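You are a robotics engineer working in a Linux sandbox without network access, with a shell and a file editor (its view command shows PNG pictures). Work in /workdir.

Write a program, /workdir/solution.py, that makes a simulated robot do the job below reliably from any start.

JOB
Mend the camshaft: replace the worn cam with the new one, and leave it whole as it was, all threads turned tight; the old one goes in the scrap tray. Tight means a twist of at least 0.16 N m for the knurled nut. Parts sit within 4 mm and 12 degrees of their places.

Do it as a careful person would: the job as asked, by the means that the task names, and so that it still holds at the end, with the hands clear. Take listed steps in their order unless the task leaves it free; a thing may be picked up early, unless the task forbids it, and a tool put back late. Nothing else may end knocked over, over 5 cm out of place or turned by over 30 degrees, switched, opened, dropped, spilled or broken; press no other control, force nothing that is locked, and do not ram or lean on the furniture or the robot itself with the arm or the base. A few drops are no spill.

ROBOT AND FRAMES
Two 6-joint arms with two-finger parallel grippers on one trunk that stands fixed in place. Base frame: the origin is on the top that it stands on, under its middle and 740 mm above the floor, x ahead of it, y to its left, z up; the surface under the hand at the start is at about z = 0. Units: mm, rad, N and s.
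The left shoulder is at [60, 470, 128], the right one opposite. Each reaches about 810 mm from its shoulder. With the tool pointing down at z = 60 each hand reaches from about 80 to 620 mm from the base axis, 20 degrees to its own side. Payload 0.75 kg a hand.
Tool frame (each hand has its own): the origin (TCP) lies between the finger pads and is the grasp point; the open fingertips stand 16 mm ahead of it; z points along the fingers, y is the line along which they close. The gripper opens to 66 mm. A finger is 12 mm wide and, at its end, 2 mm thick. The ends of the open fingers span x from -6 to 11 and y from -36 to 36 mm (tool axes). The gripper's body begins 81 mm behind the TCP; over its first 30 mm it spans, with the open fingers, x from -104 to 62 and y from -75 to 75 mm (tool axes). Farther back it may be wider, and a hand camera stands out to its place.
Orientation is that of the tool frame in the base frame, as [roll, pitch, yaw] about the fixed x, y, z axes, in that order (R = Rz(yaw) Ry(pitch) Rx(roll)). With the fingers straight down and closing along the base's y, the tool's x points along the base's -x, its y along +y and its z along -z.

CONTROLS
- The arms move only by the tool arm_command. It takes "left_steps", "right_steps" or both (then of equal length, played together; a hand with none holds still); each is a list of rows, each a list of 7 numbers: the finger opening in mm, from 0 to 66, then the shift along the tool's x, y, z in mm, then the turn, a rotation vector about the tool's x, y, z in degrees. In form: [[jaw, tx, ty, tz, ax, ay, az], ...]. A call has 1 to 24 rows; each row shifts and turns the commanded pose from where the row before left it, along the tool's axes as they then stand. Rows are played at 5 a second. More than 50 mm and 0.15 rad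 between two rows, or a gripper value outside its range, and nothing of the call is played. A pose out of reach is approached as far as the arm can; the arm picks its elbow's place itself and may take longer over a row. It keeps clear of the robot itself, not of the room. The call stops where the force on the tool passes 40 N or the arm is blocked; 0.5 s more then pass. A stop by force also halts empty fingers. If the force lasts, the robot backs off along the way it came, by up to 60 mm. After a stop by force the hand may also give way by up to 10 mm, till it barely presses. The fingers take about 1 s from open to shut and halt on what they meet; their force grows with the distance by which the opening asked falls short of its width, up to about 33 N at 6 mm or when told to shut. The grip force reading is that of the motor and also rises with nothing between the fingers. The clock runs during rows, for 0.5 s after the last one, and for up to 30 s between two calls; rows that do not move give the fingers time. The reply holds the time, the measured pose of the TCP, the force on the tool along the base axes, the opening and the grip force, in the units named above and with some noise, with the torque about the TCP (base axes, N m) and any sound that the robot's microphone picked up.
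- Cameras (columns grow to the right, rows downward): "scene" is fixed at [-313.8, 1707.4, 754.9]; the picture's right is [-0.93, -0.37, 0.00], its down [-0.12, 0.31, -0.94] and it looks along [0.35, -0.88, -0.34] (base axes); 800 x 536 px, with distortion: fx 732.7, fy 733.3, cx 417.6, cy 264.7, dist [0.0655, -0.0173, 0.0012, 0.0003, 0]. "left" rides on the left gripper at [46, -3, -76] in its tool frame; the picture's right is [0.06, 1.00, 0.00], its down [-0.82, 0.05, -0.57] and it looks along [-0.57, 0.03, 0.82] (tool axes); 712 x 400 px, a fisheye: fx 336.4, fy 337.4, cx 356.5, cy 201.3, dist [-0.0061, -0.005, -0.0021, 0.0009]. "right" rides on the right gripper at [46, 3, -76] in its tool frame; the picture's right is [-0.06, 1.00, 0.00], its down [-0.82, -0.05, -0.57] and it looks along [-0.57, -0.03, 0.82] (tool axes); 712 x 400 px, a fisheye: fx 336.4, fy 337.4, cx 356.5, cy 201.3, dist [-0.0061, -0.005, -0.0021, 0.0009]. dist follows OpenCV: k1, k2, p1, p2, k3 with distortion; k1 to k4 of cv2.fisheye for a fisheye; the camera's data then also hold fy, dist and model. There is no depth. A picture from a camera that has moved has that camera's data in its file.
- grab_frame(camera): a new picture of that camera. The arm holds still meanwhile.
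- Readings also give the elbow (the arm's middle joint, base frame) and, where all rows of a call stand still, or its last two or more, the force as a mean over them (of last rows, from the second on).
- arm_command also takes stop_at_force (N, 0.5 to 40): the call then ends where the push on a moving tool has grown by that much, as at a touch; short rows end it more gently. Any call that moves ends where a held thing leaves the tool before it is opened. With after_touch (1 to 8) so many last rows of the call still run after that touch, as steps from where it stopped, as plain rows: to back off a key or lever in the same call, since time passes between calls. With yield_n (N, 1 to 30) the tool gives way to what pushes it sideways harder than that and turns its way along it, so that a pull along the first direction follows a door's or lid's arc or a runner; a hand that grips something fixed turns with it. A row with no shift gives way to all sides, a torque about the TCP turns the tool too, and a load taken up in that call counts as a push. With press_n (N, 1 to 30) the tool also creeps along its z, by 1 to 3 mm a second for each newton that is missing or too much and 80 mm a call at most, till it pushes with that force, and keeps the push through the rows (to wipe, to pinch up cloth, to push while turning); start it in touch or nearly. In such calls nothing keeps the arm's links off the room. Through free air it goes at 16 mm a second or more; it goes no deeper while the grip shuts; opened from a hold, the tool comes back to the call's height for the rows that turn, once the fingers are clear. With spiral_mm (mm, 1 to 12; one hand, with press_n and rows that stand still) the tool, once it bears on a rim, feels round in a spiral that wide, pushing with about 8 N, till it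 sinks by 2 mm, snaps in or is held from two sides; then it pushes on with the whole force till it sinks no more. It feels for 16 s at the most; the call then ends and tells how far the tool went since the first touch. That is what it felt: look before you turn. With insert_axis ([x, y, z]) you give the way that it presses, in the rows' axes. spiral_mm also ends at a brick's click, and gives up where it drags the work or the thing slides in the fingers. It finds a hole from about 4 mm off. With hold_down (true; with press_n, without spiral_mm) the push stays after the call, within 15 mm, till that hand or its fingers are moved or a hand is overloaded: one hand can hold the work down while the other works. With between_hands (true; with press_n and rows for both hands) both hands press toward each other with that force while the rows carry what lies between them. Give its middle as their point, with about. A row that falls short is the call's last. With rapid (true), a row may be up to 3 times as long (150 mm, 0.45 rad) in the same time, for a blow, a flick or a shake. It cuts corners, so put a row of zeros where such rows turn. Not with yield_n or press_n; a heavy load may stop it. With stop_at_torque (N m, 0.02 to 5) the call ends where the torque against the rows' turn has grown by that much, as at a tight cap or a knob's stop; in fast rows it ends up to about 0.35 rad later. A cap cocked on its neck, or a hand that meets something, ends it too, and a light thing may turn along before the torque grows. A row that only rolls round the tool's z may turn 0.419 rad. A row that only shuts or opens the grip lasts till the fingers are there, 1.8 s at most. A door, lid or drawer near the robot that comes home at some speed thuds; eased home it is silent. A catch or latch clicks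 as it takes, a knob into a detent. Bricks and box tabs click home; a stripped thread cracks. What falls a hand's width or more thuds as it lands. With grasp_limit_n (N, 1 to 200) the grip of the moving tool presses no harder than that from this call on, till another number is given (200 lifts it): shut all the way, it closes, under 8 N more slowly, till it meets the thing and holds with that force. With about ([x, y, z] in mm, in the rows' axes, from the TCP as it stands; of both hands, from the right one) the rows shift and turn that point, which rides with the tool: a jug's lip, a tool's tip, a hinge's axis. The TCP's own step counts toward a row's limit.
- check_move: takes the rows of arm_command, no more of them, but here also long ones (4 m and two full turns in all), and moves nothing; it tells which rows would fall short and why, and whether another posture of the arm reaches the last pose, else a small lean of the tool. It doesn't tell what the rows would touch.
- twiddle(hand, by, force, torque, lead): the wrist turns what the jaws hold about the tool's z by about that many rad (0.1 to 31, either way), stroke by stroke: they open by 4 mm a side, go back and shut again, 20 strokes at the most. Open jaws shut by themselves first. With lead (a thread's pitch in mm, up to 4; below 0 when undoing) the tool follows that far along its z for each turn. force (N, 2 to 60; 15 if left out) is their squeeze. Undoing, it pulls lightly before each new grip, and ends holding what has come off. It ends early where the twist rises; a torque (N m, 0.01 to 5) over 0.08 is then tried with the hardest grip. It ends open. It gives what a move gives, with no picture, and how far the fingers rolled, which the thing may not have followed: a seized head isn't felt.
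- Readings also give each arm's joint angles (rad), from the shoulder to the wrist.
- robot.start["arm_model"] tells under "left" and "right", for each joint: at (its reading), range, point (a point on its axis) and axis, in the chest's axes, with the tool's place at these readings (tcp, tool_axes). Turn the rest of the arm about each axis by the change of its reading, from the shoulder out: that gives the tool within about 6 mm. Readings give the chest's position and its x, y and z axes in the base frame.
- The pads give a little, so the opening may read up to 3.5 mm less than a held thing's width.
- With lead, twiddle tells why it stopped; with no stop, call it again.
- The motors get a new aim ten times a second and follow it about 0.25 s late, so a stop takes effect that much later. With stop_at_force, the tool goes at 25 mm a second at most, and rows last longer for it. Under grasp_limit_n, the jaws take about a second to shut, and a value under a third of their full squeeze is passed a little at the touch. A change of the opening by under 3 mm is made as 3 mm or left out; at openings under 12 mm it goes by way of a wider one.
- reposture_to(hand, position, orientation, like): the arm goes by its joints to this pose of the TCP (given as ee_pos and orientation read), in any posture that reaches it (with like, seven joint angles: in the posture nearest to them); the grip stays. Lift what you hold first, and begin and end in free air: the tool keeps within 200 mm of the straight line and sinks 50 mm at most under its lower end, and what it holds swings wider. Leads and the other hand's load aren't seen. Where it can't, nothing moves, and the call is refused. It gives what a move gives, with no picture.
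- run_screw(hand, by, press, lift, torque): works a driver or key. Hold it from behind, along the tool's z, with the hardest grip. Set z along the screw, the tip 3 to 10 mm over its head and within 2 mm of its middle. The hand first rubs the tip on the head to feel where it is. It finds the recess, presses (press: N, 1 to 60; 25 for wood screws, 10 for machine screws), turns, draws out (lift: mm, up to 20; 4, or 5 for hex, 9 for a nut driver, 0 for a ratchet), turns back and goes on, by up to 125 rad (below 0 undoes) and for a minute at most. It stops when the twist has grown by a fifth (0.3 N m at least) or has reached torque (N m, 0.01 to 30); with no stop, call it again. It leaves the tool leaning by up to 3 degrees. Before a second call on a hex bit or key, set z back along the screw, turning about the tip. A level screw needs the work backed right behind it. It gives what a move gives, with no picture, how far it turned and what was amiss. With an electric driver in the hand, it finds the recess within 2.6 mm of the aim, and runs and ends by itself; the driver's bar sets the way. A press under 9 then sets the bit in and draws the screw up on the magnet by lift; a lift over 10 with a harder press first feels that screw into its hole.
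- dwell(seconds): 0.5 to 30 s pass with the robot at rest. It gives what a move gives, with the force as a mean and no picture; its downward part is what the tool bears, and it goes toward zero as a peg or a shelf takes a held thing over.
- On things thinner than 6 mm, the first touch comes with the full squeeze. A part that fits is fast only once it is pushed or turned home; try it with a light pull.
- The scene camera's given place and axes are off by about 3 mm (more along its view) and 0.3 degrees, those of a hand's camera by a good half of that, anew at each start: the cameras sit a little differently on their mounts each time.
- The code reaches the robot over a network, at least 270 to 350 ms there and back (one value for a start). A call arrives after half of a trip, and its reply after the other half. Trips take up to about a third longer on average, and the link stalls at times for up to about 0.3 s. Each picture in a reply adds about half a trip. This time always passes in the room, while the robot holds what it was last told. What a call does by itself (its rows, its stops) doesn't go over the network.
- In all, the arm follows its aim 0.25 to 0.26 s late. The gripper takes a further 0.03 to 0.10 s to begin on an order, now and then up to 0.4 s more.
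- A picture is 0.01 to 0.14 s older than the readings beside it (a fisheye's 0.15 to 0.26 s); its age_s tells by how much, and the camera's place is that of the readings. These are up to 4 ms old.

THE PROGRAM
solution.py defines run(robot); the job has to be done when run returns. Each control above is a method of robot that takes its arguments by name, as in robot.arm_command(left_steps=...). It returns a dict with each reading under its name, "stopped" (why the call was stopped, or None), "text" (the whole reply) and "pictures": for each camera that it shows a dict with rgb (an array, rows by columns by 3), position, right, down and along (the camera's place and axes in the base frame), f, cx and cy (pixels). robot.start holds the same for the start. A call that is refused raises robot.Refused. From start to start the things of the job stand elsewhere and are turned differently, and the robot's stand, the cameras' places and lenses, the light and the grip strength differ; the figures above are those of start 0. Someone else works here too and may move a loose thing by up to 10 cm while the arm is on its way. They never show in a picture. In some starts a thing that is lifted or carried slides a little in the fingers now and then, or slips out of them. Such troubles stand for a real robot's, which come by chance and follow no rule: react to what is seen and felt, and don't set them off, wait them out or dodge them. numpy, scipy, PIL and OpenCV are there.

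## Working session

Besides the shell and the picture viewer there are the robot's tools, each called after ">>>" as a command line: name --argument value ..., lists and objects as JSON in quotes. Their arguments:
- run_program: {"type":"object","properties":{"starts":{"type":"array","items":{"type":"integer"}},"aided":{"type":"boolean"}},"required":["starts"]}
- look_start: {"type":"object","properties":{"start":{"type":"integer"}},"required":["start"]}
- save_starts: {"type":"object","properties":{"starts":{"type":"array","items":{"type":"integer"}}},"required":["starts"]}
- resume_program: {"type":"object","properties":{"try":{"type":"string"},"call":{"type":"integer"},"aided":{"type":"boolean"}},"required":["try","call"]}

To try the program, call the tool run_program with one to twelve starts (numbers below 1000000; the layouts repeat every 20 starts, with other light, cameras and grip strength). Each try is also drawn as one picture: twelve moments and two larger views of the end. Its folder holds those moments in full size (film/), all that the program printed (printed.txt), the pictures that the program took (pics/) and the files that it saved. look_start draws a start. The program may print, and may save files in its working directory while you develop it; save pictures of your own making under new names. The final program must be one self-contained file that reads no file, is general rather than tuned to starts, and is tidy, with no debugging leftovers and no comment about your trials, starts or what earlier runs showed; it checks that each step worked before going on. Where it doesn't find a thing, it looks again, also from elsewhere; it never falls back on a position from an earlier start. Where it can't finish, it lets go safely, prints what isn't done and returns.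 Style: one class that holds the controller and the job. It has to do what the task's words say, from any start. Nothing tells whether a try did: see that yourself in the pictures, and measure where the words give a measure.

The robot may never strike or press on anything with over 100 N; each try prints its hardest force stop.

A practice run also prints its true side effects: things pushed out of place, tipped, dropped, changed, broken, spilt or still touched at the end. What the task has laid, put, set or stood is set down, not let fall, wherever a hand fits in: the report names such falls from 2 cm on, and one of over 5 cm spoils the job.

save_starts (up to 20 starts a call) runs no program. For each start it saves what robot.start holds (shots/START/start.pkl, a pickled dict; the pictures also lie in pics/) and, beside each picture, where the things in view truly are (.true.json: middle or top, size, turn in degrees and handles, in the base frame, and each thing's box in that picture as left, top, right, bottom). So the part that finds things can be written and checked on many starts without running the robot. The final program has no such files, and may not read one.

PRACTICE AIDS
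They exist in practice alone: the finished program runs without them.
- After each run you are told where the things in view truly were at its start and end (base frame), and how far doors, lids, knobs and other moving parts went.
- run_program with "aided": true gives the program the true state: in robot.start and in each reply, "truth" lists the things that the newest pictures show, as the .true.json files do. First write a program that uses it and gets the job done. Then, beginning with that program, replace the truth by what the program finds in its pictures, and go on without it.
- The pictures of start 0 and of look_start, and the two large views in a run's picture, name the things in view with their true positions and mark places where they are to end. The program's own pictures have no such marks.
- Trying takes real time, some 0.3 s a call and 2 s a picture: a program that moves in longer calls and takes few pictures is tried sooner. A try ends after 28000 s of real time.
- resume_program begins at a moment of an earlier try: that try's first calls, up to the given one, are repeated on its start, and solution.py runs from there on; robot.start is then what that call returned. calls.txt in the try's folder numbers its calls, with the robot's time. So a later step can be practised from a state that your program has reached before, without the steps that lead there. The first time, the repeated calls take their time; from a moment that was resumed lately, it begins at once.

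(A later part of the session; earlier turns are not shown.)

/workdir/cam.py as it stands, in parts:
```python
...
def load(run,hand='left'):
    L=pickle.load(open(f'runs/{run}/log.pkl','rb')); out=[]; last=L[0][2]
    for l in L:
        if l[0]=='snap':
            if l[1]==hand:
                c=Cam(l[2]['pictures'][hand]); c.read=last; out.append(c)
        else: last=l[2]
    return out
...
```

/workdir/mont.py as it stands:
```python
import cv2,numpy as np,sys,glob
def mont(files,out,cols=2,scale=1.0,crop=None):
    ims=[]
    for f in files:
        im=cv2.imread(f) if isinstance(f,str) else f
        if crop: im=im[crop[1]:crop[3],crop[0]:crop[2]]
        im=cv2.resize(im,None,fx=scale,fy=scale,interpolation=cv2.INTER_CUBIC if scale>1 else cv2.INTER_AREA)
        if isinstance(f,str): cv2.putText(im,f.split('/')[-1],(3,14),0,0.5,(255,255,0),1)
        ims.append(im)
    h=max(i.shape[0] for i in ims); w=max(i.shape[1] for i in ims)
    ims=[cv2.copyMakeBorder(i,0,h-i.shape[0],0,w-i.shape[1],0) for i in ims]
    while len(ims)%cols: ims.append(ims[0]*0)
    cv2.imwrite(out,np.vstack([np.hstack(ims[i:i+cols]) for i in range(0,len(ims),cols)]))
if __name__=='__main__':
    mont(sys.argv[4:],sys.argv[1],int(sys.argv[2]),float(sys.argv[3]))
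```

```bash
cd /workdir; d=$(ls -d runs/* | tail -1); echo $d; head -36 $d/printed.txt | sed 's/None \[\]//';  python3 mont.py v/a.jpg 3 0.8 $(ls $d/pics/*_left.png | tail -n 19 | head -9)
```

```text
runs/007_start0
reposture_to 548.1 true [244.5  90.6 191.5] tilt [-0.3  1.1] yaw -60.1 w 66.0 0.1 F [1.0, -1.2, 2.9] [0.0, 0.01, 0.02] 
to [245.  90. 200.] n=0 551.0 true [244.  91. 191.] tilt [-0.7  1.1] yaw -120.1 w 58.1 0.0 F [0.1, -0.2, -0.2] [0.19, 0.07, 0.02] 
to [245.  90. 180.] n=3 558.1 true [245.7  89.7 178.6] tilt [-0.1  0.5] yaw -119.9 w 58.1 0.0 F [2.1, -1.0, -1.3] [0.13, -0.04, 0.01] 
to [245.  90. 158.] n=3 565.6 true [245.   90.6 155.8] tilt [-0.2  0.6] yaw -119.9 w 58.1 0.0 F [-2.6, 5.3, -2.8] [-0.05, -0.08, -0.01] 
    yellow cam [243.0, 87.0, 149.0] -30.0 0 [143.0, 154.0]
rel [0, 0, 0] 567.7 true [245.   89.7 156.7] tilt [-0.4  0.3] yaw -119.9 w 44.4 33.4 F [-1.8, 5.3, -1.0] [-0.15, -0.07, 0.01] 
    yellow cam [243.0, 87.0, 149.0] -29.0 0 [144.0, 155.0]
rel [0, 0, 20] 570.2 true [245.5  88.5 173. ] tilt [-0.6  0.5] yaw -119.9 w 44.4 33.4 F [-1.3, 2.8, -3.7] [-0.18, -0.12, -0.02] 
    yellow cam [243.0, 85.0, 166.0] -29.0 0 [160.0, 171.0]
rel [0, 0, 25] 573.0 true [246.1  86.9 198.6] tilt [-0.6  0.6] yaw -119.8 w 44.4 33.4 F [-1.8, 2.4, -4.1] [-0.15, -0.08, -0.02] 
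    yellow cam [244.0, 84.0, 191.0] -29.0 0 [186.0, 197.0]
--- off [0, 0] 0
to [245.  90. 205.] n=0 574.9 true [245.   88.6 196.6] tilt [-0.5  1.2] yaw -119.8 w 44.4 33.2 F [3.5, -6.7, 2.0] [0.11, 0.13, -0.02] 
to [245.  90. 191.] n=5 585.1 true [245.9  89.6 192.7] tilt [ 0.2 -0.3] yaw -120.1 w 44.4 33.0 F [3.3, -6.5, 1.0] [0.0, -0.08, -0.01] 
    yellow cam [244.0, 87.0, 185.0] -29.0 1 [179.0, 191.0]
rel [0, 0, -12] 587.7 true [245.2  90.9 182. ] tilt [ 0.2 -0.3] yaw -120.1 w 44.4 33.1 F [3.8, -7.1, 1.7] [0.19, 0.04, -0.02] 
rel [0, 0, -12] 589.8 true [244.8  90.9 173.3] tilt [ 0.3 -0.5] yaw -120.2 w 44.4 33.0 F [2.4, -4.9, 2.6] [0.18, 0.05, -0.03] 
rel [0, 0, -12] 591.8 true [244.8  90.  162.8] tilt [ 0.6 -1.2] yaw -120.2 w 44.4 33.2 F [2.4, -4.1, 2.9] [0.14, 0.06, 0.0] 
    yellow cam [243.0, 87.0, 156.0] -30.0 2 [149.0, 162.0]
rel [0, 0, 45] 595.4 true [243.3  92.5 196.2] tilt [-0.2  0.4] yaw -120.2 w 44.4 32.9 F [0.0, -1.3, -4.6] [-0.12, -0.11, 0.02] 
    yellow cam [241.0, 89.0, 189.0] -30.0 0 [183.0, 195.0]
--- off [1.5, 0] 0
to [246.5  90.  205. ] n=0 597.4 true [244.7  92.1 198. ] tilt [-0.5  0.9] yaw -120.1 w 44.4 33.1 F [-3.9, 7.2, -3.5] [-0.17, -0.1, 0.0] 
to [246.5  90.  191. ] n=5 607.4 true [247.4  89.1 189.7] tilt [-0.   0.1] yaw -120.0 w 44.4 32.9 F [3.4, -6.9, 1.8] [0.17, 0.04, 0.0] 
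    yellow cam [245.0, 86.0, 182.0] -29.0 1 [177.0, 188.0]
rel [0, 0, -12] 610.0 true [247.1  89.2 178.9] tilt [-0.  -0.1] yaw -119.9 w 44.4 33.1 F [2.6, -4.4, 2.6] [0.18, 0.01, 0.01] 
rel [0, 0, -12] 612.0 true [246.8  89.9 168.9] tilt [ 0.1 -0.2] yaw -120.0 w 44.4 32.6 F [1.6, -3.0, 1.7] [0.22, 0.01, 0.0] 
rel [0, 0, -12] 614.0 true [245.5  89.7 158.5] tilt [ 0.2 -0.6] yaw -120.2 w 44.4 33.3 F [0.9, -1.7, 2.3] [0.16, 0.08, 0.0] 
    yellow cam [243.0, 87.0, 151.0] -30.0 1 [145.0, 157.0]
rel [0, 0, 45] 617.6 true [246.   90.2 194.2] tilt [-0.3  0.4] yaw -120.1 w 44.4 32.8 F [-0.6, 1.2, -3.7] [-0.18, -0.08, -0.01] 
    yellow cam [244.0, 87.0, 187.0] -29.0 0 [182.0, 193.0]
--- off [0, -2.5] 0
to [245.   87.5 205. ] n=0 619.5 true [246.   89.7 197.9] tilt [-0.6  0.9] yaw -120.1 w 44.4 33.0 F [-3.6, 8.1, -4.0] [-0.17, -0.07, -0.05] 
to [245.   87.5 191. ] n=5 628.4 true [245.   87.1 190.5] tilt [-0.   0.4] yaw -119.8 w 44.4 32.2 F [1.1, -1.6, -2.3] [0.02, -0.02, -0.01] 
    yellow cam [242.0, 84.0, 183.0] -29.0 0 [178.0, 189.0]
rel [0, 0, -12] 631.0 true [245.   85.8 183.4] tilt [ 0.1 -0.1] yaw -119.8 w 44.4 32.5 F [2.1, -5.8, 2.0] [0.17, 0.01, -0.02] 
```

View /workdir/v/a.jpg

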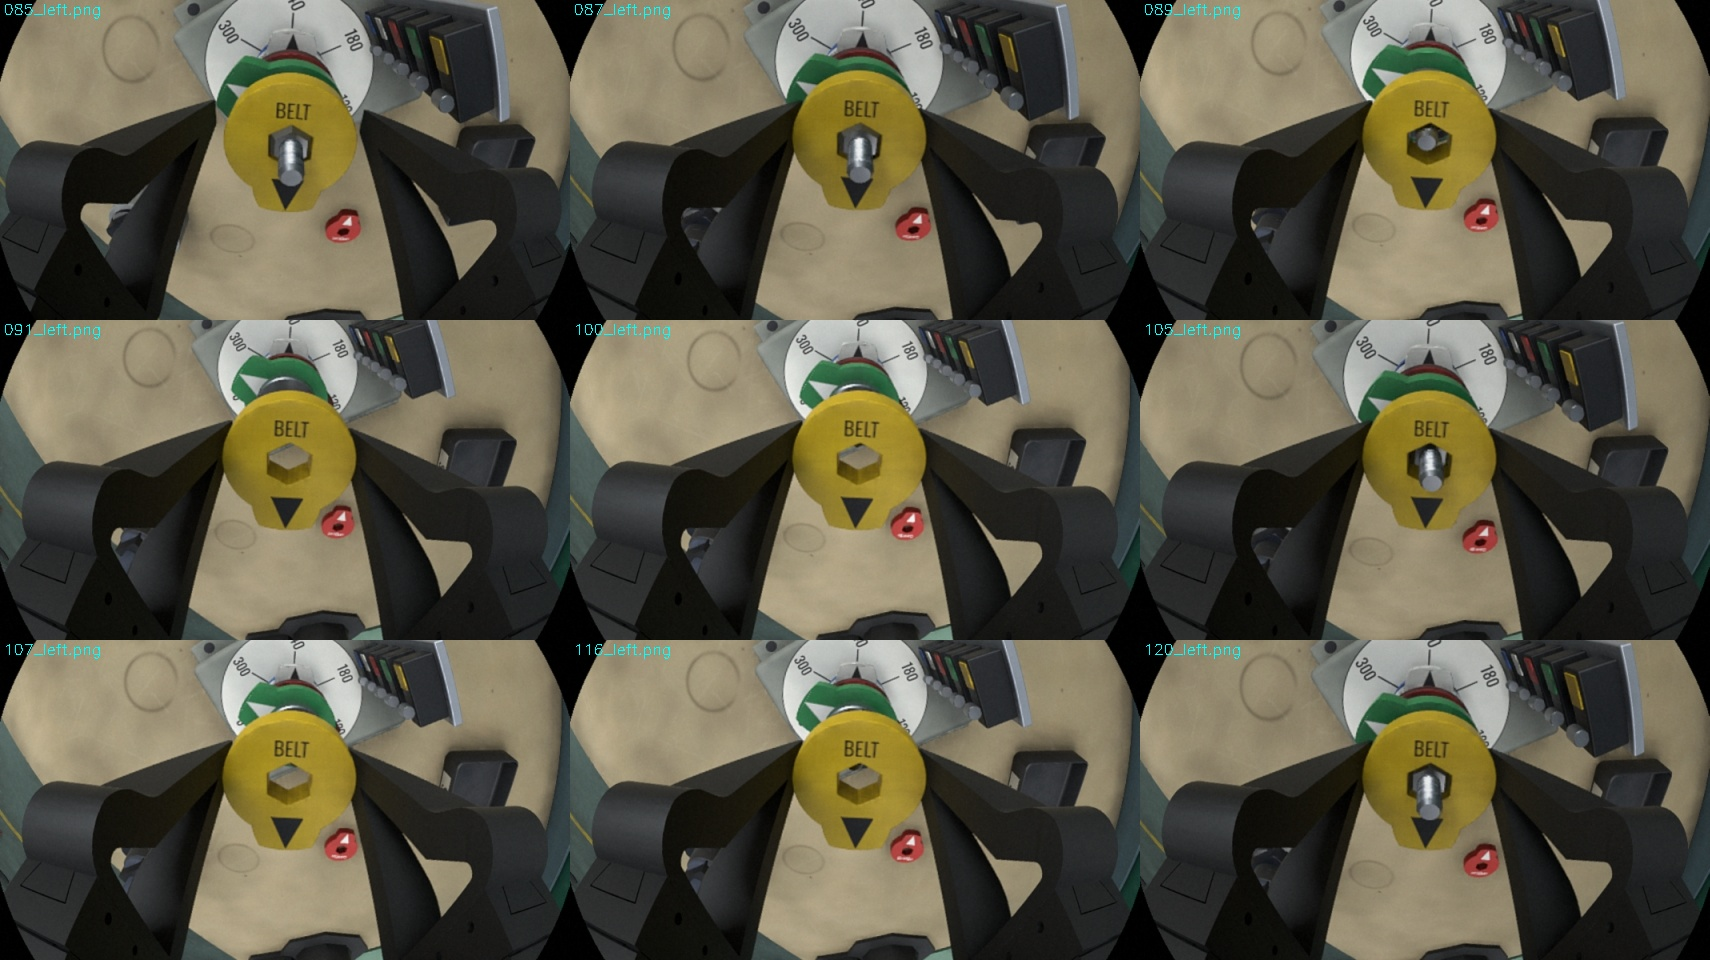

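```bash
cd /workdir; python3 - <<'EOF'
import cv2,numpy as np
from mont import mont
d='runs/003_start0/pics/'
def z(f):
    im=cv2.imread(f)[100:400,0:400]
    im=(255*(im/255.)**0.5).astype('uint8'); im=cv2.resize(im,None,fx=2,fy=2,interpolation=cv2.INTER_CUBIC)
    for x in range(0,400,50):
        for y in range(100,400,50): cv2.circle(im,(2*x,2*(y-100)),2,(0,0,255),-1)
    return im
a=cv2.imread('shots/7/pics/000_scene.png')[0:200,260:560]; a=(255*(a/255.)**0.5).astype('uint8'); a=cv2.resize(a,None,fx=2.66,fy=2.66,interpolation=cv2.INTER_CUBIC)
b=cv2.imread('shots/17/pics/000_scene.png')[60:260,450:750]; b=(255*(b/255.)**0.5).astype('uint8'); b=cv2.resize(b,None,fx=2.66,fy=2.66,interpolation=cv2.INTER_CUBIC)
mont([z(d+'063_left.png'),z(d+'160_left.png'),a,b],'v/a.jpg',2)
import pickle
for s in range(0,20,1):
    D=pickle.load(open(f'shots/{s}/start.pkl','rb')); o=[]
    for h in ('left','right'):
        p=D['pictures'][h]; im=p['rgb'].reshape(-1,3).astype(float); f=p['rgb'][20:120,250:460].reshape(-1,3)
        o+= [h,round(p['f']),round(p['cx']),round(p['cy']),p['rgb'].shape[:2],np.median(f,0)]
    if s<8: print(s,*o)
EOF
```

```text
0 left 336 356 201 (400, 712) [110. 106.  88.] right 336 356 201 (400, 712) [129. 125. 104.]
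1 left 336 356 201 (400, 712) [166. 163. 140.] right 336 356 201 (400, 712) [136. 134. 110.]
2 left 336 356 201 (400, 712) [121. 110.  86.] right 336 356 201 (400, 712) [72. 72. 60.]
3 left 336 356 201 (400, 712) [141. 135. 112.] right 336 356 201 (400, 712) [138. 135. 111.]
4 left 336 356 201 (400, 712) [154. 144. 121.] right 336 356 201 (400, 712) [152. 144. 116.]
5 left 336 356 201 (400, 712) [172. 160. 137.] right 336 356 201 (400, 712) [121. 117. 104.]
6 left 336 356 201 (400, 712) [161. 154. 126.] right 336 356 201 (400, 712) [162. 162. 139.]
7 left 336 356 201 (400, 712) [141. 133. 108.] right 336 356 201 (400, 712) [104.  99.  81.]
```

View /workdir/v/a.jpg

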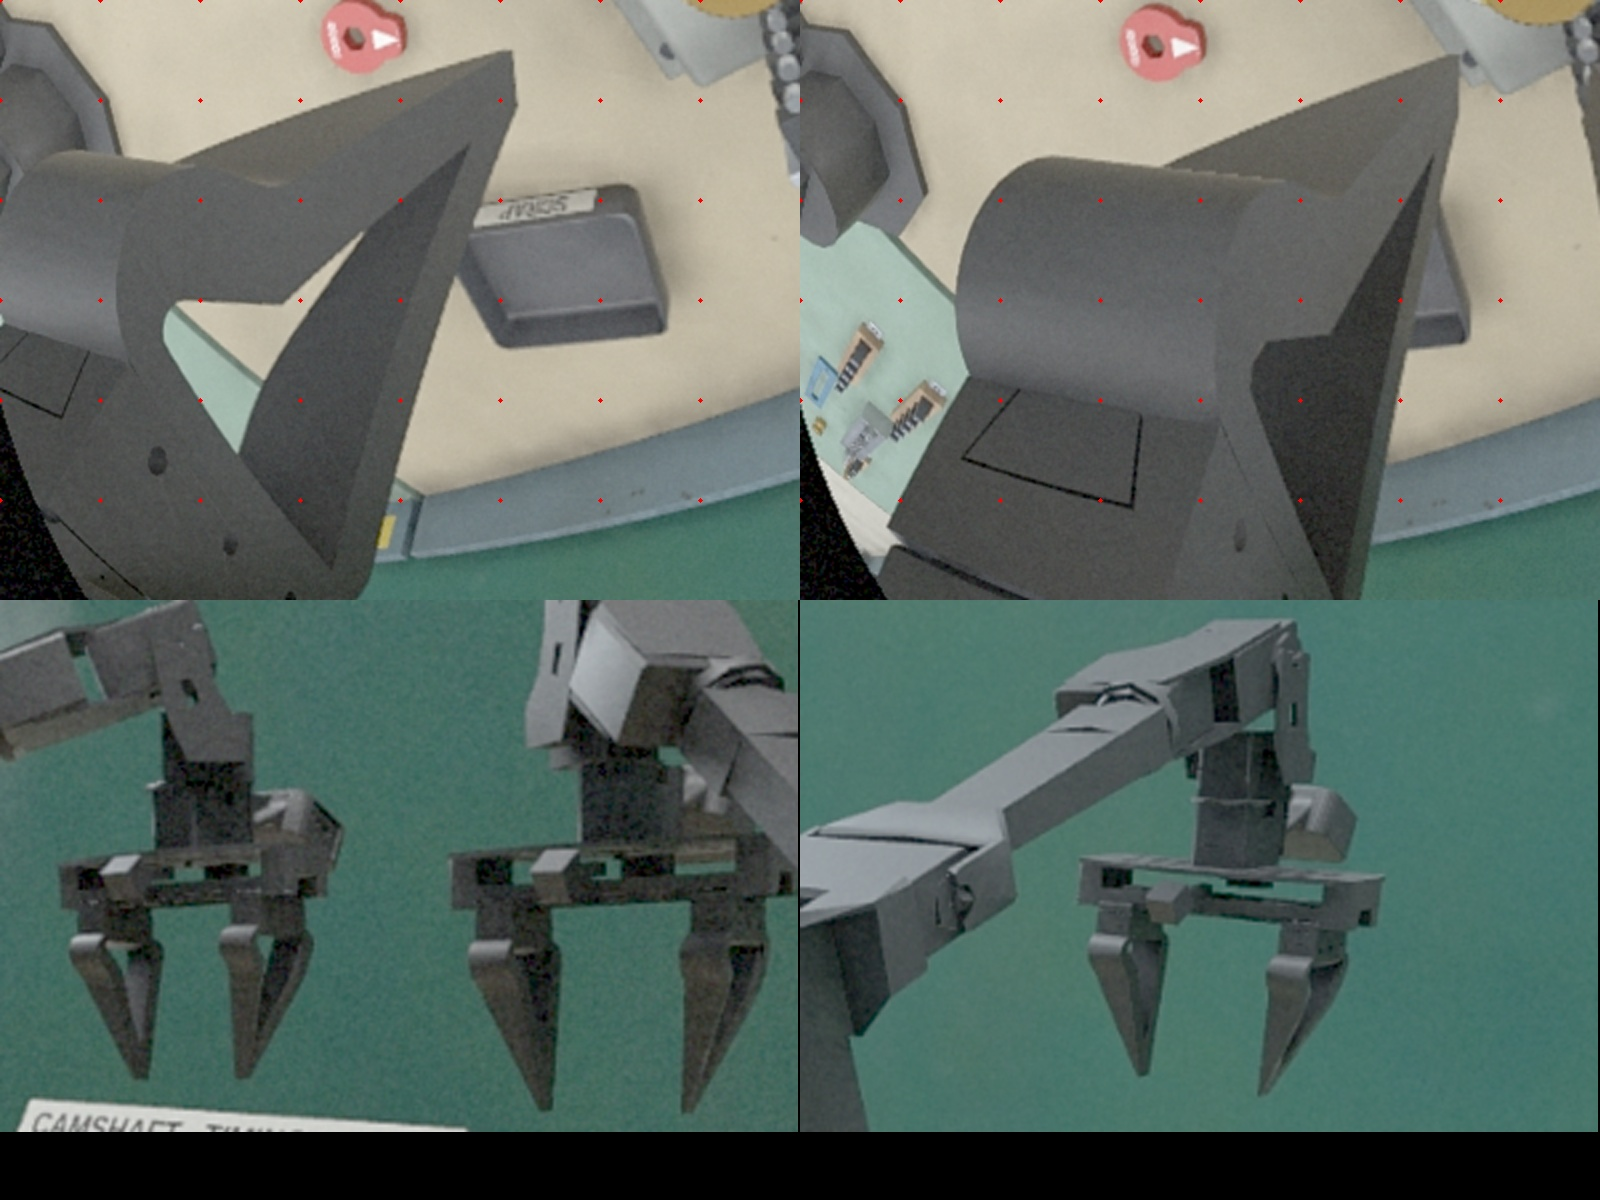

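```bash
cd /workdir; ls; ls runs; wc -l *.py; cat devlib.py; cat kin.py; cat cam.py
```

```text
ba1.py
ba2.py
cam.py
dev2.py
devlib.py
kin.py
mont.py
pics
runs
shots
solution.py
start0
t.py
v
x1.pkl
x2.pkl
002_start0
003_start0
004_start0
005_start0
006_start0
007_start0
   72 ba1.py
   63 ba2.py
   34 cam.py
   32 dev2.py
   36 devlib.py
   27 kin.py
   15 mont.py
  110 solution.py
   29 t.py
  418 total
import numpy as np, pickle, os, time
from scipy.spatial.transform import Rotation as Rot

def pose(r, h):
    return np.array(r[h+'_ee_pos'], float), Rot.from_euler('xyz', r[h+'_orientation']).as_matrix()
def down(yaw, tilt=0):
    return Rot.from_euler('z', yaw, degrees=True).as_matrix() @ np.diag([-1.,1,-1]) @ Rot.from_euler('y', tilt, degrees=True).as_matrix()
class X:
    def __init__(s, robot):
        s.r = robot; s.last = robot.start
        s.cmd = {h: pose(robot.start, h) for h in ('left','right')}
        s.log = [('start', None, robot.start)]
        s.jaw = {'left':66,'right':66}
    def go(s, h, p, R, jaw=None, step=30, quiet=False, **kw):
        if jaw is None: jaw = s.jaw[h]
        s.jaw[h] = jaw
        p0, R0 = s.cmd[h]; p = np.array(p, float)
        rv = Rot.from_matrix(R0.T @ R).as_rotvec()
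        n = int(max(1, np.ceil(np.linalg.norm(p-p0)/step), np.ceil(np.linalg.norm(rv)/0.14)))
        rows = []
        for i in range(n):
            Ri = R0 @ Rot.from_rotvec(rv*i/n).as_matrix()
            rows.append([jaw, *(Ri.T @ (p-p0)/n), *np.degrees(rv/n)])
        rows += [[jaw,0,0,0,0,0,0]]*2
        for i in range(0, len(rows), 24):
            s.last = s.r.arm_command(**{h+'_steps': [[float(x) for x in r] for r in rows[i:i+24]]}, **kw)
        s.cmd[h] = (p, R)
        s.log.append(('go', (h,p,R), s.last))
        q, Q = pose(s.last, h)
        if not quiet: print(h, 't', s.last['time'], 'cmd', p.round(1), 'err', (q-p).round(1), np.degrees(Rot.from_matrix(Q@R.T).as_rotvec()).round(2), s.last['stopped'], s.last[h+'_contact_force'], [l for l in s.last['text'].split('\n') if not l.startswith(('time','left','right','chest'))])
    def snap(s, c):
        r = s.r.grab_frame(camera=c)
        s.log.append(('snap', c, r))
        return r
    def save(s):
        pickle.dump(s.log, open('log.pkl','wb'))
import numpy as np
from scipy.spatial.transform import Rotation as Rot
J=[0,1,3,4,5,6]
class Kin:
    def __init__(s,m,chest):
        s.q0=np.array(m['at'])[J]; s.rng=np.array(m['range'])[J]
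        s.pt=np.array(m['point'])[J]+chest; ax=np.array(m['axis'])[J]; s.ax=ax/np.linalg.norm(ax,axis=1)[:,None]
        s.tcp=np.array(m['tcp'])+chest; s.R=Rot.from_matrix(np.array(m['tool_axes']).T).as_matrix()
    def fk(s,q,jac=False):
        R=np.eye(3); t=np.zeros(3); A=[];P=[]
        for i in range(6):
            A.append(R@s.ax[i]); P.append(R@s.pt[i]+t)
            Ri=Rot.from_rotvec(s.ax[i]*(q[i]-s.q0[i])).as_matrix()
            t=t+R@(s.pt[i]-Ri@s.pt[i]); R=R@Ri
        p=R@s.tcp+t; Q=R@s.R
        if not jac: return p,Q
        A=np.array(A);P=np.array(P)
        return p,Q,np.vstack([np.cross(A,p-P).T,A.T])
    def ik(s,p,R,q):
        q=np.array(q,float)
        for _ in range(30):
            a,B,Jc=s.fk(q,True)
            e=np.r_[p-a,Rot.from_matrix(R@B.T).as_rotvec()]
            if np.abs(e[:3]).max()<1e-3 and np.abs(e[3:]).max()<1e-5: break
            d=np.linalg.lstsq(Jc,e,rcond=None)[0]
            q+=d*min(1,0.4/np.abs(d).max())
        return q
import numpy as np, cv2, pickle
from scipy.spatial.transform import Rotation as Rot
class Cam:
    def __init__(s,p):
        s.rgb=p['rgb']; s.p=np.array(p['position'],float)
        s.R=Rot.from_matrix(np.array([p['right'],p['down'],p['along']]).T).as_matrix()
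        s.f=np.array([p['f'],p['fy']]); s.c=np.array([p['cx'],p['cy']]); s.k=np.array(p['dist'])
    def projc(s,X):
        r=np.hypot(X[...,0],X[...,1])+1e-12; th=np.arctan2(r,X[...,2]); t2=th*th
        d=th*(1+t2*(s.k[0]+t2*(s.k[1]+t2*(s.k[2]+t2*s.k[3]))))
        return X[...,:2]*(d/r)[...,None]*s.f+s.c
    def proj(s,X,p=None,R=None):
        return s.projc((np.asarray(X,float)-(s.p if p is None else p))@(s.R if R is None else R))
    def rayc(s,uv):
        x=(np.asarray(uv,float)-s.c)/s.f; d=np.linalg.norm(x,axis=-1)+1e-12; th=d.copy()
        for _ in range(8):
            t2=th*th; th=d/(1+t2*(s.k[0]+t2*(s.k[1]+t2*(s.k[2]+t2*s.k[3]))))
        return np.concatenate([x*(np.sin(th)/d)[...,None],np.cos(th)[...,None]],-1)
    def ray(s,uv): return s.rayc(uv)@s.R.T
    def onplane(s,uv,z):
        r=s.ray(uv); return s.p+r*((z-s.p[2])/r[...,2])[...,None]
def circ(r,z,c=(0,0),n=72):
    a=np.linspace(0,2*np.pi,n,endpoint=False); return np.c_[c[0]+r*np.cos(a),c[1]+r*np.sin(a),np.full(n,float(z))]
def load(run,hand='left'):
    L=pickle.load(open(f'runs/{run}/log.pkl','rb')); out=[]; last=L[0][2]
    for l in L:
        if l[0]=='snap':
            if l[1]==hand:
                c=Cam(l[2]['pictures'][hand]); c.read=last; out.append(c)
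        else: last=l[2]
    return out
def draw(im,uv,col=(0,255,255),s=1):
    for u in uv:
        if np.isfinite(u).all() and abs(u).max()<5000: cv2.circle(im,tuple(np.round(((u+.5)*s-.5)*16).astype(int)),16,col,-1,cv2.LINE_AA,4)
```

```bash
cd /workdir; cat dev2.py; cat solution.py; cat ba2.py; cat mont.py; ls shots/0; cat shots/0/*.true.json | head -150
```

```text
np.set_printoptions(precision=1,suppress=True,linewidth=200)
DQ=np.radians([0.83,-0.21,0.19,-1.84,-1.96,-1.21]); SH=np.array([-4.13,-0.73,2.67])
S=np.array([245.,90,0])
class Y(X):
    def __init__(s,robot,model=None):
        X.__init__(s,robot); s.h='left'
        s.K=Kin(pickle.load(open('/workdir/shots/0/start.pkl','rb'))['arm_model']['left'],np.array([0,0,128.]))
        s.jaw['left']=robot.start['left_width']
    def q(s): return s.K.ik(*pose(s.last,'left'),np.array(s.last['left_joint angles'])[J])
    def true(s):
        p,R=s.K.fk(s.q()+DQ); return p+SH,R
    def toread(s,p,R): return s.K.fk(s.K.ik(np.array(p,float)-SH,R,s.q())-DQ)
    def rep(s,tag):
        p,R=s.true(); r=s.last
        print(tag,r['time'],'true',p,'tilt',np.degrees(R[:2,2]),'yaw %.1f'%np.degrees(np.arctan2(-R[1,0],-R[0,0])),'w',r['left_width'],r['left_finger_force'],'F',r['left_contact_force'],r['left_torque'],r['stopped'],[l for l in r['text'].split('\n') if not l.startswith(('time','left_','right_','chest','left joints'))])
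    def to(s,p,R,n=0,**kw):
        a,B=s.toread(p,R); s.go('left',a,B,quiet=True,**kw)
        for i in range(n):
            m,M=pose(s.last,'left'); e=a-m
            if np.linalg.norm(e[:2])<0.5 and abs(e[2])<1.2: break
            c,Cc=s.cmd['left']; s.go('left',c+e*0.8,Rot.from_rotvec(0.5*Rot.from_matrix(B@M.T).as_rotvec()).as_matrix()@Cc,quiet=True)
        s.rep('to %s n=%d'%(np.array(p,float),i if n else 0))
    def rel(s,d,**kw):
        c,Cc=s.cmd['left']; s.go('left',c+d,Cc,quiet=True,**kw); s.rep('rel %s'%(d,))
    def do(s,name,**kw):
        s.last=getattr(s.r,name)(**kw); s.log.append((name,kw,s.last)); s.cmd['left']=pose(s.last,'left'); s.rep(name)
    def sync(s):
        p,R=pose(s.last,'left'); s.do('reposture_to',hand='left',position=[float(a) for a in p],orientation=s.last['left_orientation']); s.cmd['left']=(p,R)
    def tr(s,*names):
        r=s.snap('left')
        for t in r.get('truth',[]):
            if any(n in t['name'] for n in names): print('   ',t['name'],t.get('centre'),t['yaw'],t.get('tilt'),t.get('foot_top_z'))
import numpy as np, pickle, os, time
from scipy.spatial.transform import Rotation as Rot

def pose(r, h):
    return np.array(r[h+'_ee_pos'], float), Rot.from_euler('xyz', r[h+'_orientation']).as_matrix()
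def down(yaw, tilt=0):
    return Rot.from_euler('z', yaw, degrees=True).as_matrix() @ np.diag([-1.,1,-1]) @ Rot.from_euler('y', tilt, degrees=True).as_matrix()
class X:
    def __init__(s, robot):
        s.r = robot; s.last = robot.start
        s.cmd = {h: pose(robot.start, h) for h in ('left','right')}
        s.log = [('start', None, robot.start)]
        s.jaw = {'left':66,'right':66}
    def go(s, h, p, R, jaw=None, step=30, quiet=False, **kw):
        if jaw is None: jaw = s.jaw[h]
        s.jaw[h] = jaw
        p0, R0 = s.cmd[h]; p = np.array(p, float)
        rv = Rot.from_matrix(R0.T @ R).as_rotvec()
        n = int(max(1, np.ceil(np.linalg.norm(p-p0)/step), np.ceil(np.linalg.norm(rv)/0.14)))
        rows = []
        for i in range(n):
            Ri = R0 @ Rot.from_rotvec(rv*i/n).as_matrix()
            rows.append([jaw, *(Ri.T @ (p-p0)/n), *np.degrees(rv/n)])
        rows += [[jaw,0,0,0,0,0,0]]*2
        for i in range(0, len(rows), 24):
            s.last = s.r.arm_command(**{h+'_steps': [[float(x) for x in r] for r in rows[i:i+24]]}, **kw)
        s.cmd[h] = (p, R)
        s.log.append(('go', (h,p,R), s.last))
        q, Q = pose(s.last, h)
        if not quiet: print(h, 't', s.last['time'], 'cmd', p.round(1), 'err', (q-p).round(1), np.degrees(Rot.from_matrix(Q@R.T).as_rotvec()).round(2), s.last['stopped'], s.last[h+'_contact_force'], [l for l in s.last['text'].split('\n') if not l.startswith(('time','left','right','chest'))])
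    def snap(s, c):
        r = s.r.grab_frame(camera=c)
        s.log.append(('snap', c, r))
        return r
    def save(s):
        pickle.dump(s.log, open('log.pkl','wb'))
import numpy as np
from scipy.spatial.transform import Rotation as Rot
J=[0,1,3,4,5,6]
class Kin:
    def __init__(s,m,chest):
        s.q0=np.array(m['at'])[J]; s.rng=np.array(m['range'])[J]
        s.pt=np.array(m['point'])[J]+chest; ax=np.array(m['axis'])[J]; s.ax=ax/np.linalg.norm(ax,axis=1)[:,None]
        s.tcp=np.array(m['tcp'])+chest; s.R=Rot.from_matrix(np.array(m['tool_axes']).T).as_matrix()
    def fk(s,q,jac=False):
        R=np.eye(3); t=np.zeros(3); A=[];P=[]
        for i in range(6):
            A.append(R@s.ax[i]); P.append(R@s.pt[i]+t)
            Ri=Rot.from_rotvec(s.ax[i]*(q[i]-s.q0[i])).as_matrix()
            t=t+R@(s.pt[i]-Ri@s.pt[i]); R=R@Ri
        p=R@s.tcp+t; Q=R@s.R
        if not jac: return p,Q
        A=np.array(A);P=np.array(P)
        return p,Q,np.vstack([np.cross(A,p-P).T,A.T])
    def ik(s,p,R,q):
        q=np.array(q,float)
        for _ in range(30):
            a,B,Jc=s.fk(q,True)
            e=np.r_[p-a,Rot.from_matrix(R@B.T).as_rotvec()]
            if np.abs(e[:3]).max()<1e-3 and np.abs(e[3:]).max()<1e-5: break
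            d=np.linalg.lstsq(Jc,e,rcond=None)[0]
            q+=d*min(1,0.4/np.abs(d).max())
        return q
np.set_printoptions(precision=1,suppress=True,linewidth=200)
DQ=np.radians([0.83,-0.21,0.19,-1.84,-1.96,-1.21]); SH=np.array([-4.13,-0.73,2.67])
S=np.array([245.,90,0])
class Y(X):
    def __init__(s,robot,model=None):
        X.__init__(s,robot); s.h='left'
        s.K=Kin(pickle.load(open('/workdir/shots/0/start.pkl','rb'))['arm_model']['left'],np.array([0,0,128.]))
        s.jaw['left']=robot.start['left_width']
    def q(s): return s.K.ik(*pose(s.last,'left'),np.array(s.last['left_joint angles'])[J])
    def true(s):
        p,R=s.K.fk(s.q()+DQ); return p+SH,R
    def toread(s,p,R): return s.K.fk(s.K.ik(np.array(p,float)-SH,R,s.q())-DQ)
    def rep(s,tag):
        p,R=s.true(); r=s.last
        print(tag,r['time'],'true',p,'tilt',np.degrees(R[:2,2]),'yaw %.1f'%np.degrees(np.arctan2(-R[1,0],-R[0,0])),'w',r['left_width'],r['left_finger_force'],'F',r['left_contact_force'],r['left_torque'],r['stopped'],[l for l in r['text'].split('\n') if not l.startswith(('time','left_','right_','chest','left joints'))])
    def to(s,p,R,n=0,**kw):
        a,B=s.toread(p,R); s.go('left',a,B,quiet=True,**kw)
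        for i in range(n):
            m,M=pose(s.last,'left'); e=a-m
            if np.linalg.norm(e[:2])<0.5 and abs(e[2])<1.2: break
            c,Cc=s.cmd['left']; s.go('left',c+e*0.8,Rot.from_rotvec(0.5*Rot.from_matrix(B@M.T).as_rotvec()).as_matrix()@Cc,quiet=True)
        s.rep('to %s n=%d'%(np.array(p,float),i if n else 0))
    def rel(s,d,**kw):
        c,Cc=s.cmd['left']; s.go('left',c+d,Cc,quiet=True,**kw); s.rep('rel %s'%(d,))
    def do(s,name,**kw):
        s.last=getattr(s.r,name)(**kw); s.log.append((name,kw,s.last)); s.cmd['left']=pose(s.last,'left'); s.rep(name)
    def sync(s):
        p,R=pose(s.last,'left'); s.do('reposture_to',hand='left',position=[float(a) for a in p],orientation=s.last['left_orientation']); s.cmd['left']=(p,R)
    def tr(s,*names):
        r=s.snap('left')
        for t in r.get('truth',[]):
            if any(n in t['name'] for n in names): print('   ',t['name'],t.get('centre'),t['yaw'],t.get('tilt'),t.get('foot_top_z'))
def run(robot):
    robot.start=robot.dwell(seconds=0.5)
    x=Y(robot); x.sync(); R=down(-120)
    x.to(S+[0,0,200],R,jaw=58); x.to(S+[0,0,180],R,n=4); x.to(S+[0,0,158],R,n=4); x.tr('yellow')
    x.rel([0,0,0],jaw=0); x.tr('yellow')
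    x.rel([0,0,20],step=5); x.tr('yellow'); x.rel([0,0,25],step=5); x.tr('yellow')
    for off,dy in (([0,0],0),([1.5,0],0),([0,-2.5],0),([0,0],6),([-1,1],-12)):
        print('--- off',off,dy)
        R=down(-120+dy)
        x.to(S+[*off,205],R); x.to(S+[*off,191],R,n=6); x.tr('yellow')
        x.rel([0,0,-12],step=3);
        x.rel([0,0,-12],step=3);
        x.rel([0,0,-12],step=3); x.tr('yellow')
        x.rel([0,0,45],step=5); x.tr('yellow')
    x.save()
from ba1 import *
from scipy.sparse import lil_matrix
X=np.array(pickle.load(open('x1.pkl','rb')))
names='Rd zd sx1 sx2 sy sz sr px1 py pz rs zs rc yz0 yz1 fy fx0 fx1 fz'.split()
th0=np.array([56,50,-50,72,73,6,5,80,20,156,3.2,171,23,143,154,85,-68,87,5.])
def model(th):
    t=dict(zip(names,th)); F={}
    F['dial']=ring(t['Rd'],t['zd'],n=120); F['spoke']=spokes(t['zd'])
    for k,(a,b) in enumerate([(t['sx1'],t['sy']),(t['sx1'],-t['sy']),(t['sx2'],t['sy']),(t['sx2'],-t['sy'])]): F['screw%d'%k]=ring(t['sr'],t['sz'],(a,b),12)
    F['plate']=seg([t['px1'],-17,t['pz']],[t['px1'],17,t['pz']],12)
    F['plateL']=seg([79,t['py'],t['pz']],[76,t['py'],t['pz']],3); F['plateR']=seg([76,-t['py'],t['pz']],[79,-t['py'],t['pz']],3)
    F['stud']=ring(t['rs'],t['zs'],n=16)
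    F['ytop']=ring(t['rc'],t['yz1'],n=60); F['ybot']=ring(t['rc'],t['yz0'],n=60); F['bbot']=ring(t['rc'],60,n=60); F['gbot']=ring(t['rc'],122.4,n=60)
    F['fl0']=seg([80,t['fy'],t['fz']],[-60,t['fy'],t['fz']],20); F['fl1']=seg([-60,-t['fy'],t['fz']],[80,-t['fy'],t['fz']],20)
    return F
def boxhit(c,P,lo,hi):
    d=c.p-P; a=(S+lo-P)/d; b=(S+hi-P)/d; t0=np.minimum(a,b).max(1); t1=np.maximum(a,b).min(1); return (t1>np.maximum(t0,0.005))&(t0<1)
for c in C:
    f=c.rgb.astype(np.float32); c.warm=(f[...,0]-f[...,2])/(f.sum(2)+20)*300; c.blue=f[...,2]; c.fing=ni.binary_dilation(ni.binary_opening(c.lum<48,iterations=4),iterations=5)
    c.yel=(np.minimum(f[...,0],f[...,1])-f[...,2])
def measure(c,F,rng):
    M=[]
    for k,(P,T) in F.items():
        v=np.ones(len(P),bool); out=np.c_[T[:,1],-T[:,0],T[:,2]*0]; toc=c.p-P; toc/=np.linalg.norm(toc,axis=1)[:,None]; face=(out*toc).sum(1)
        ang=np.degrees(np.arctan2(out[:,1],out[:,0]))
        if k=='dial': m,n,ok=search(c,P,T,c.mn,1,rng); ok&=(samp(c.mn,m+n*3)>130)&(samp(c.mn,m-n*4)>60); v=~hidden(c,P)&~boxhit(c,P,[49,-21,40],[81,21,157])
        elif k=='spoke': m,n,ok=search(c,P,T,c.mn,1,rng,'line'); ok&=(samp(c.mn,m+n*3)>110)&(samp(c.mn,m-n*3)>110); v=~hidden(c,P,r=24)
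        elif k.startswith('screw'): m,n,ok=search(c,P,T,c.lum,-1,min(rng,2.5),minv=3); v=~boxhit(c,P,[-62,-64,6],[82,64,50])&~hidden(c,P)&~boxhit(c,P,[49,-21,40],[81,21,157]); v&=v.all()
        elif k.startswith('plate'): m,n,ok=search(c,P,T,c.warm,-1,rng,minv=3); v=~hidden(c,P)&(face<0.1)
        elif k=='stud': m,n,ok=search(c,P,T,c.blue,1,min(rng,2.5)); v&=toc[:,2]>0.8
        elif k=='ytop': m,n,ok=search(c,P,T,c.yel,1,rng); d=c.p-P; Q=P+d*((173-P[:,2])/d[:,2])[:,None]; v=(face<-0.03)&(abs((ang+120+180)%360-180)>50)&(np.hypot(*(Q-S)[:,:2].T)>19)&(toc[:,2]>0.3)
        elif k=='ybot': m,n,ok=search(c,P,T,c.yel,1,rng); v=(face>0.05)&(abs((ang+120+180)%360-180)>50)&(toc[:,2]>0.05)
        elif k=='bbot': m,n,ok=search(c,P,T,c.warm,-1,rng); v=(face>0.1)&(abs((ang)%360-180)>50)&(abs((ang-60+180)%360-180)>50)&(abs((ang-120+180)%360-180)>40)
        elif k.startswith('fl'): m,n,ok=search(c,P,T,c.warm,-1,rng,minv=3); v=~boxhit(c,P,[-62,-64,6],[82,64,50])&~hidden(c,P)&(face<0.05)
        else: continue
        ok&=v&(samp(c.fing.astype(float),m)<0.1)
        if ok.any(): M.append((k,np.where(ok)[0],m[ok],n[ok]))
    return M
th=th0.copy(); sig=np.array([5,5,5,5,5,3,2,5,3,5,1,.2,.1,.1,.1,5,5,5,.1])
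for rng in (4,3,2,2):
    F=model(th); MM=[]
    for c,x in zip(C,X): setpose(c,x); MM.append(measure(c,F,rng))
    def res(v,parts=False):
        t=v[:len(th)]; F=model(t); o=[]
        for i,(c,M) in enumerate(zip(C,MM)):
            x=v[len(th)+6*i:][:6]; setpose(c,x)
            o.append(np.concatenate([((c.proj(F[k][0][j])-m)*n).sum(1) for k,j,m,n in M]+[x[:3]/40,x[3:]/20]))
        return o if parts else np.concatenate(o+[(t-th0)/sig*0.3])
    v=np.r_[th,X.ravel()]; o=res(v,True); N=sum(map(len,o))+len(th); sp=lil_matrix((N,len(v))); sp[:,:len(th)]=1; k=0
    for i,r in enumerate(o): sp[k:k+len(r),len(th)+6*i:len(th)+6*i+6]=1; k+=len(r)
    from scipy.optimize._numdiff import approx_derivative,group_columns
    grp=group_columns(sp)
    for it in range(8):
        r=res(v); Jm=approx_derivative(res,v,method='2-point',abs_step=1e-4,sparsity=(sp,grp)).toarray(); w=1/(1+(r/0.4)**2); w[-len(th):]=1
        v=v-np.linalg.solve(Jm.T@(Jm*w[:,None]),Jm.T@(w*r))
    th=v[:len(th)]; X=v[len(th):].reshape(-1,6); print(dict(zip(names,th.round(2).tolist())))
cov=np.linalg.inv(Jm.T@(Jm*w[:,None]))*0.3**2; sd=np.sqrt(np.diag(cov)); print(sd[:len(th)])
F=model(th); st={}
for i,(c,M) in enumerate(zip(C,MM)):
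    setpose(c,X[i]); print(i,X[i],sd[len(th)+6*i:][:6])
    for k,j,m,n in M: st.setdefault(k,[]).extend(((c.proj(F[k][0][j])-m)*n).sum(1))
for k,r in st.items(): print(k,len(r),np.median(r).round(2),np.median(np.abs(r)).round(2))
pickle.dump([(c.p,c.R,c.p0,c.R0,c.read,cov[len(th)+6*i:,len(th)+6*i:][:6,:6]) for i,c in enumerate(C)],open('x2.pkl','wb'))
import cv2,numpy as np,sys,glob
def mont(files,out,cols=2,scale=1.0,crop=None):
    ims=[]
    for f in files:
        im=cv2.imread(f) if isinstance(f,str) else f
        if crop: im=im[crop[1]:crop[3],crop[0]:crop[2]]
        im=cv2.resize(im,None,fx=scale,fy=scale,interpolation=cv2.INTER_CUBIC if scale>1 else cv2.INTER_AREA)
        if isinstance(f,str): cv2.putText(im,f.split('/')[-1],(3,14),0,0.5,(255,255,0),1)
        ims.append(im)
    h=max(i.shape[0] for i in ims); w=max(i.shape[1] for i in ims)
    ims=[cv2.copyMakeBorder(i,0,h-i.shape[0],0,w-i.shape[1],0) for i in ims]
    while len(ims)%cols: ims.append(ims[0]*0)
    cv2.imwrite(out,np.vstack([np.hstack(ims[i:i+cols]) for i in range(0,len(ims),cols)]))
if __name__=='__main__':
    mont(sys.argv[4:],sys.argv[1],int(sys.argv[2]),float(sys.argv[3]))
pics
start.pklcat: 'shots/0/*.true.json': No such file or directory
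```

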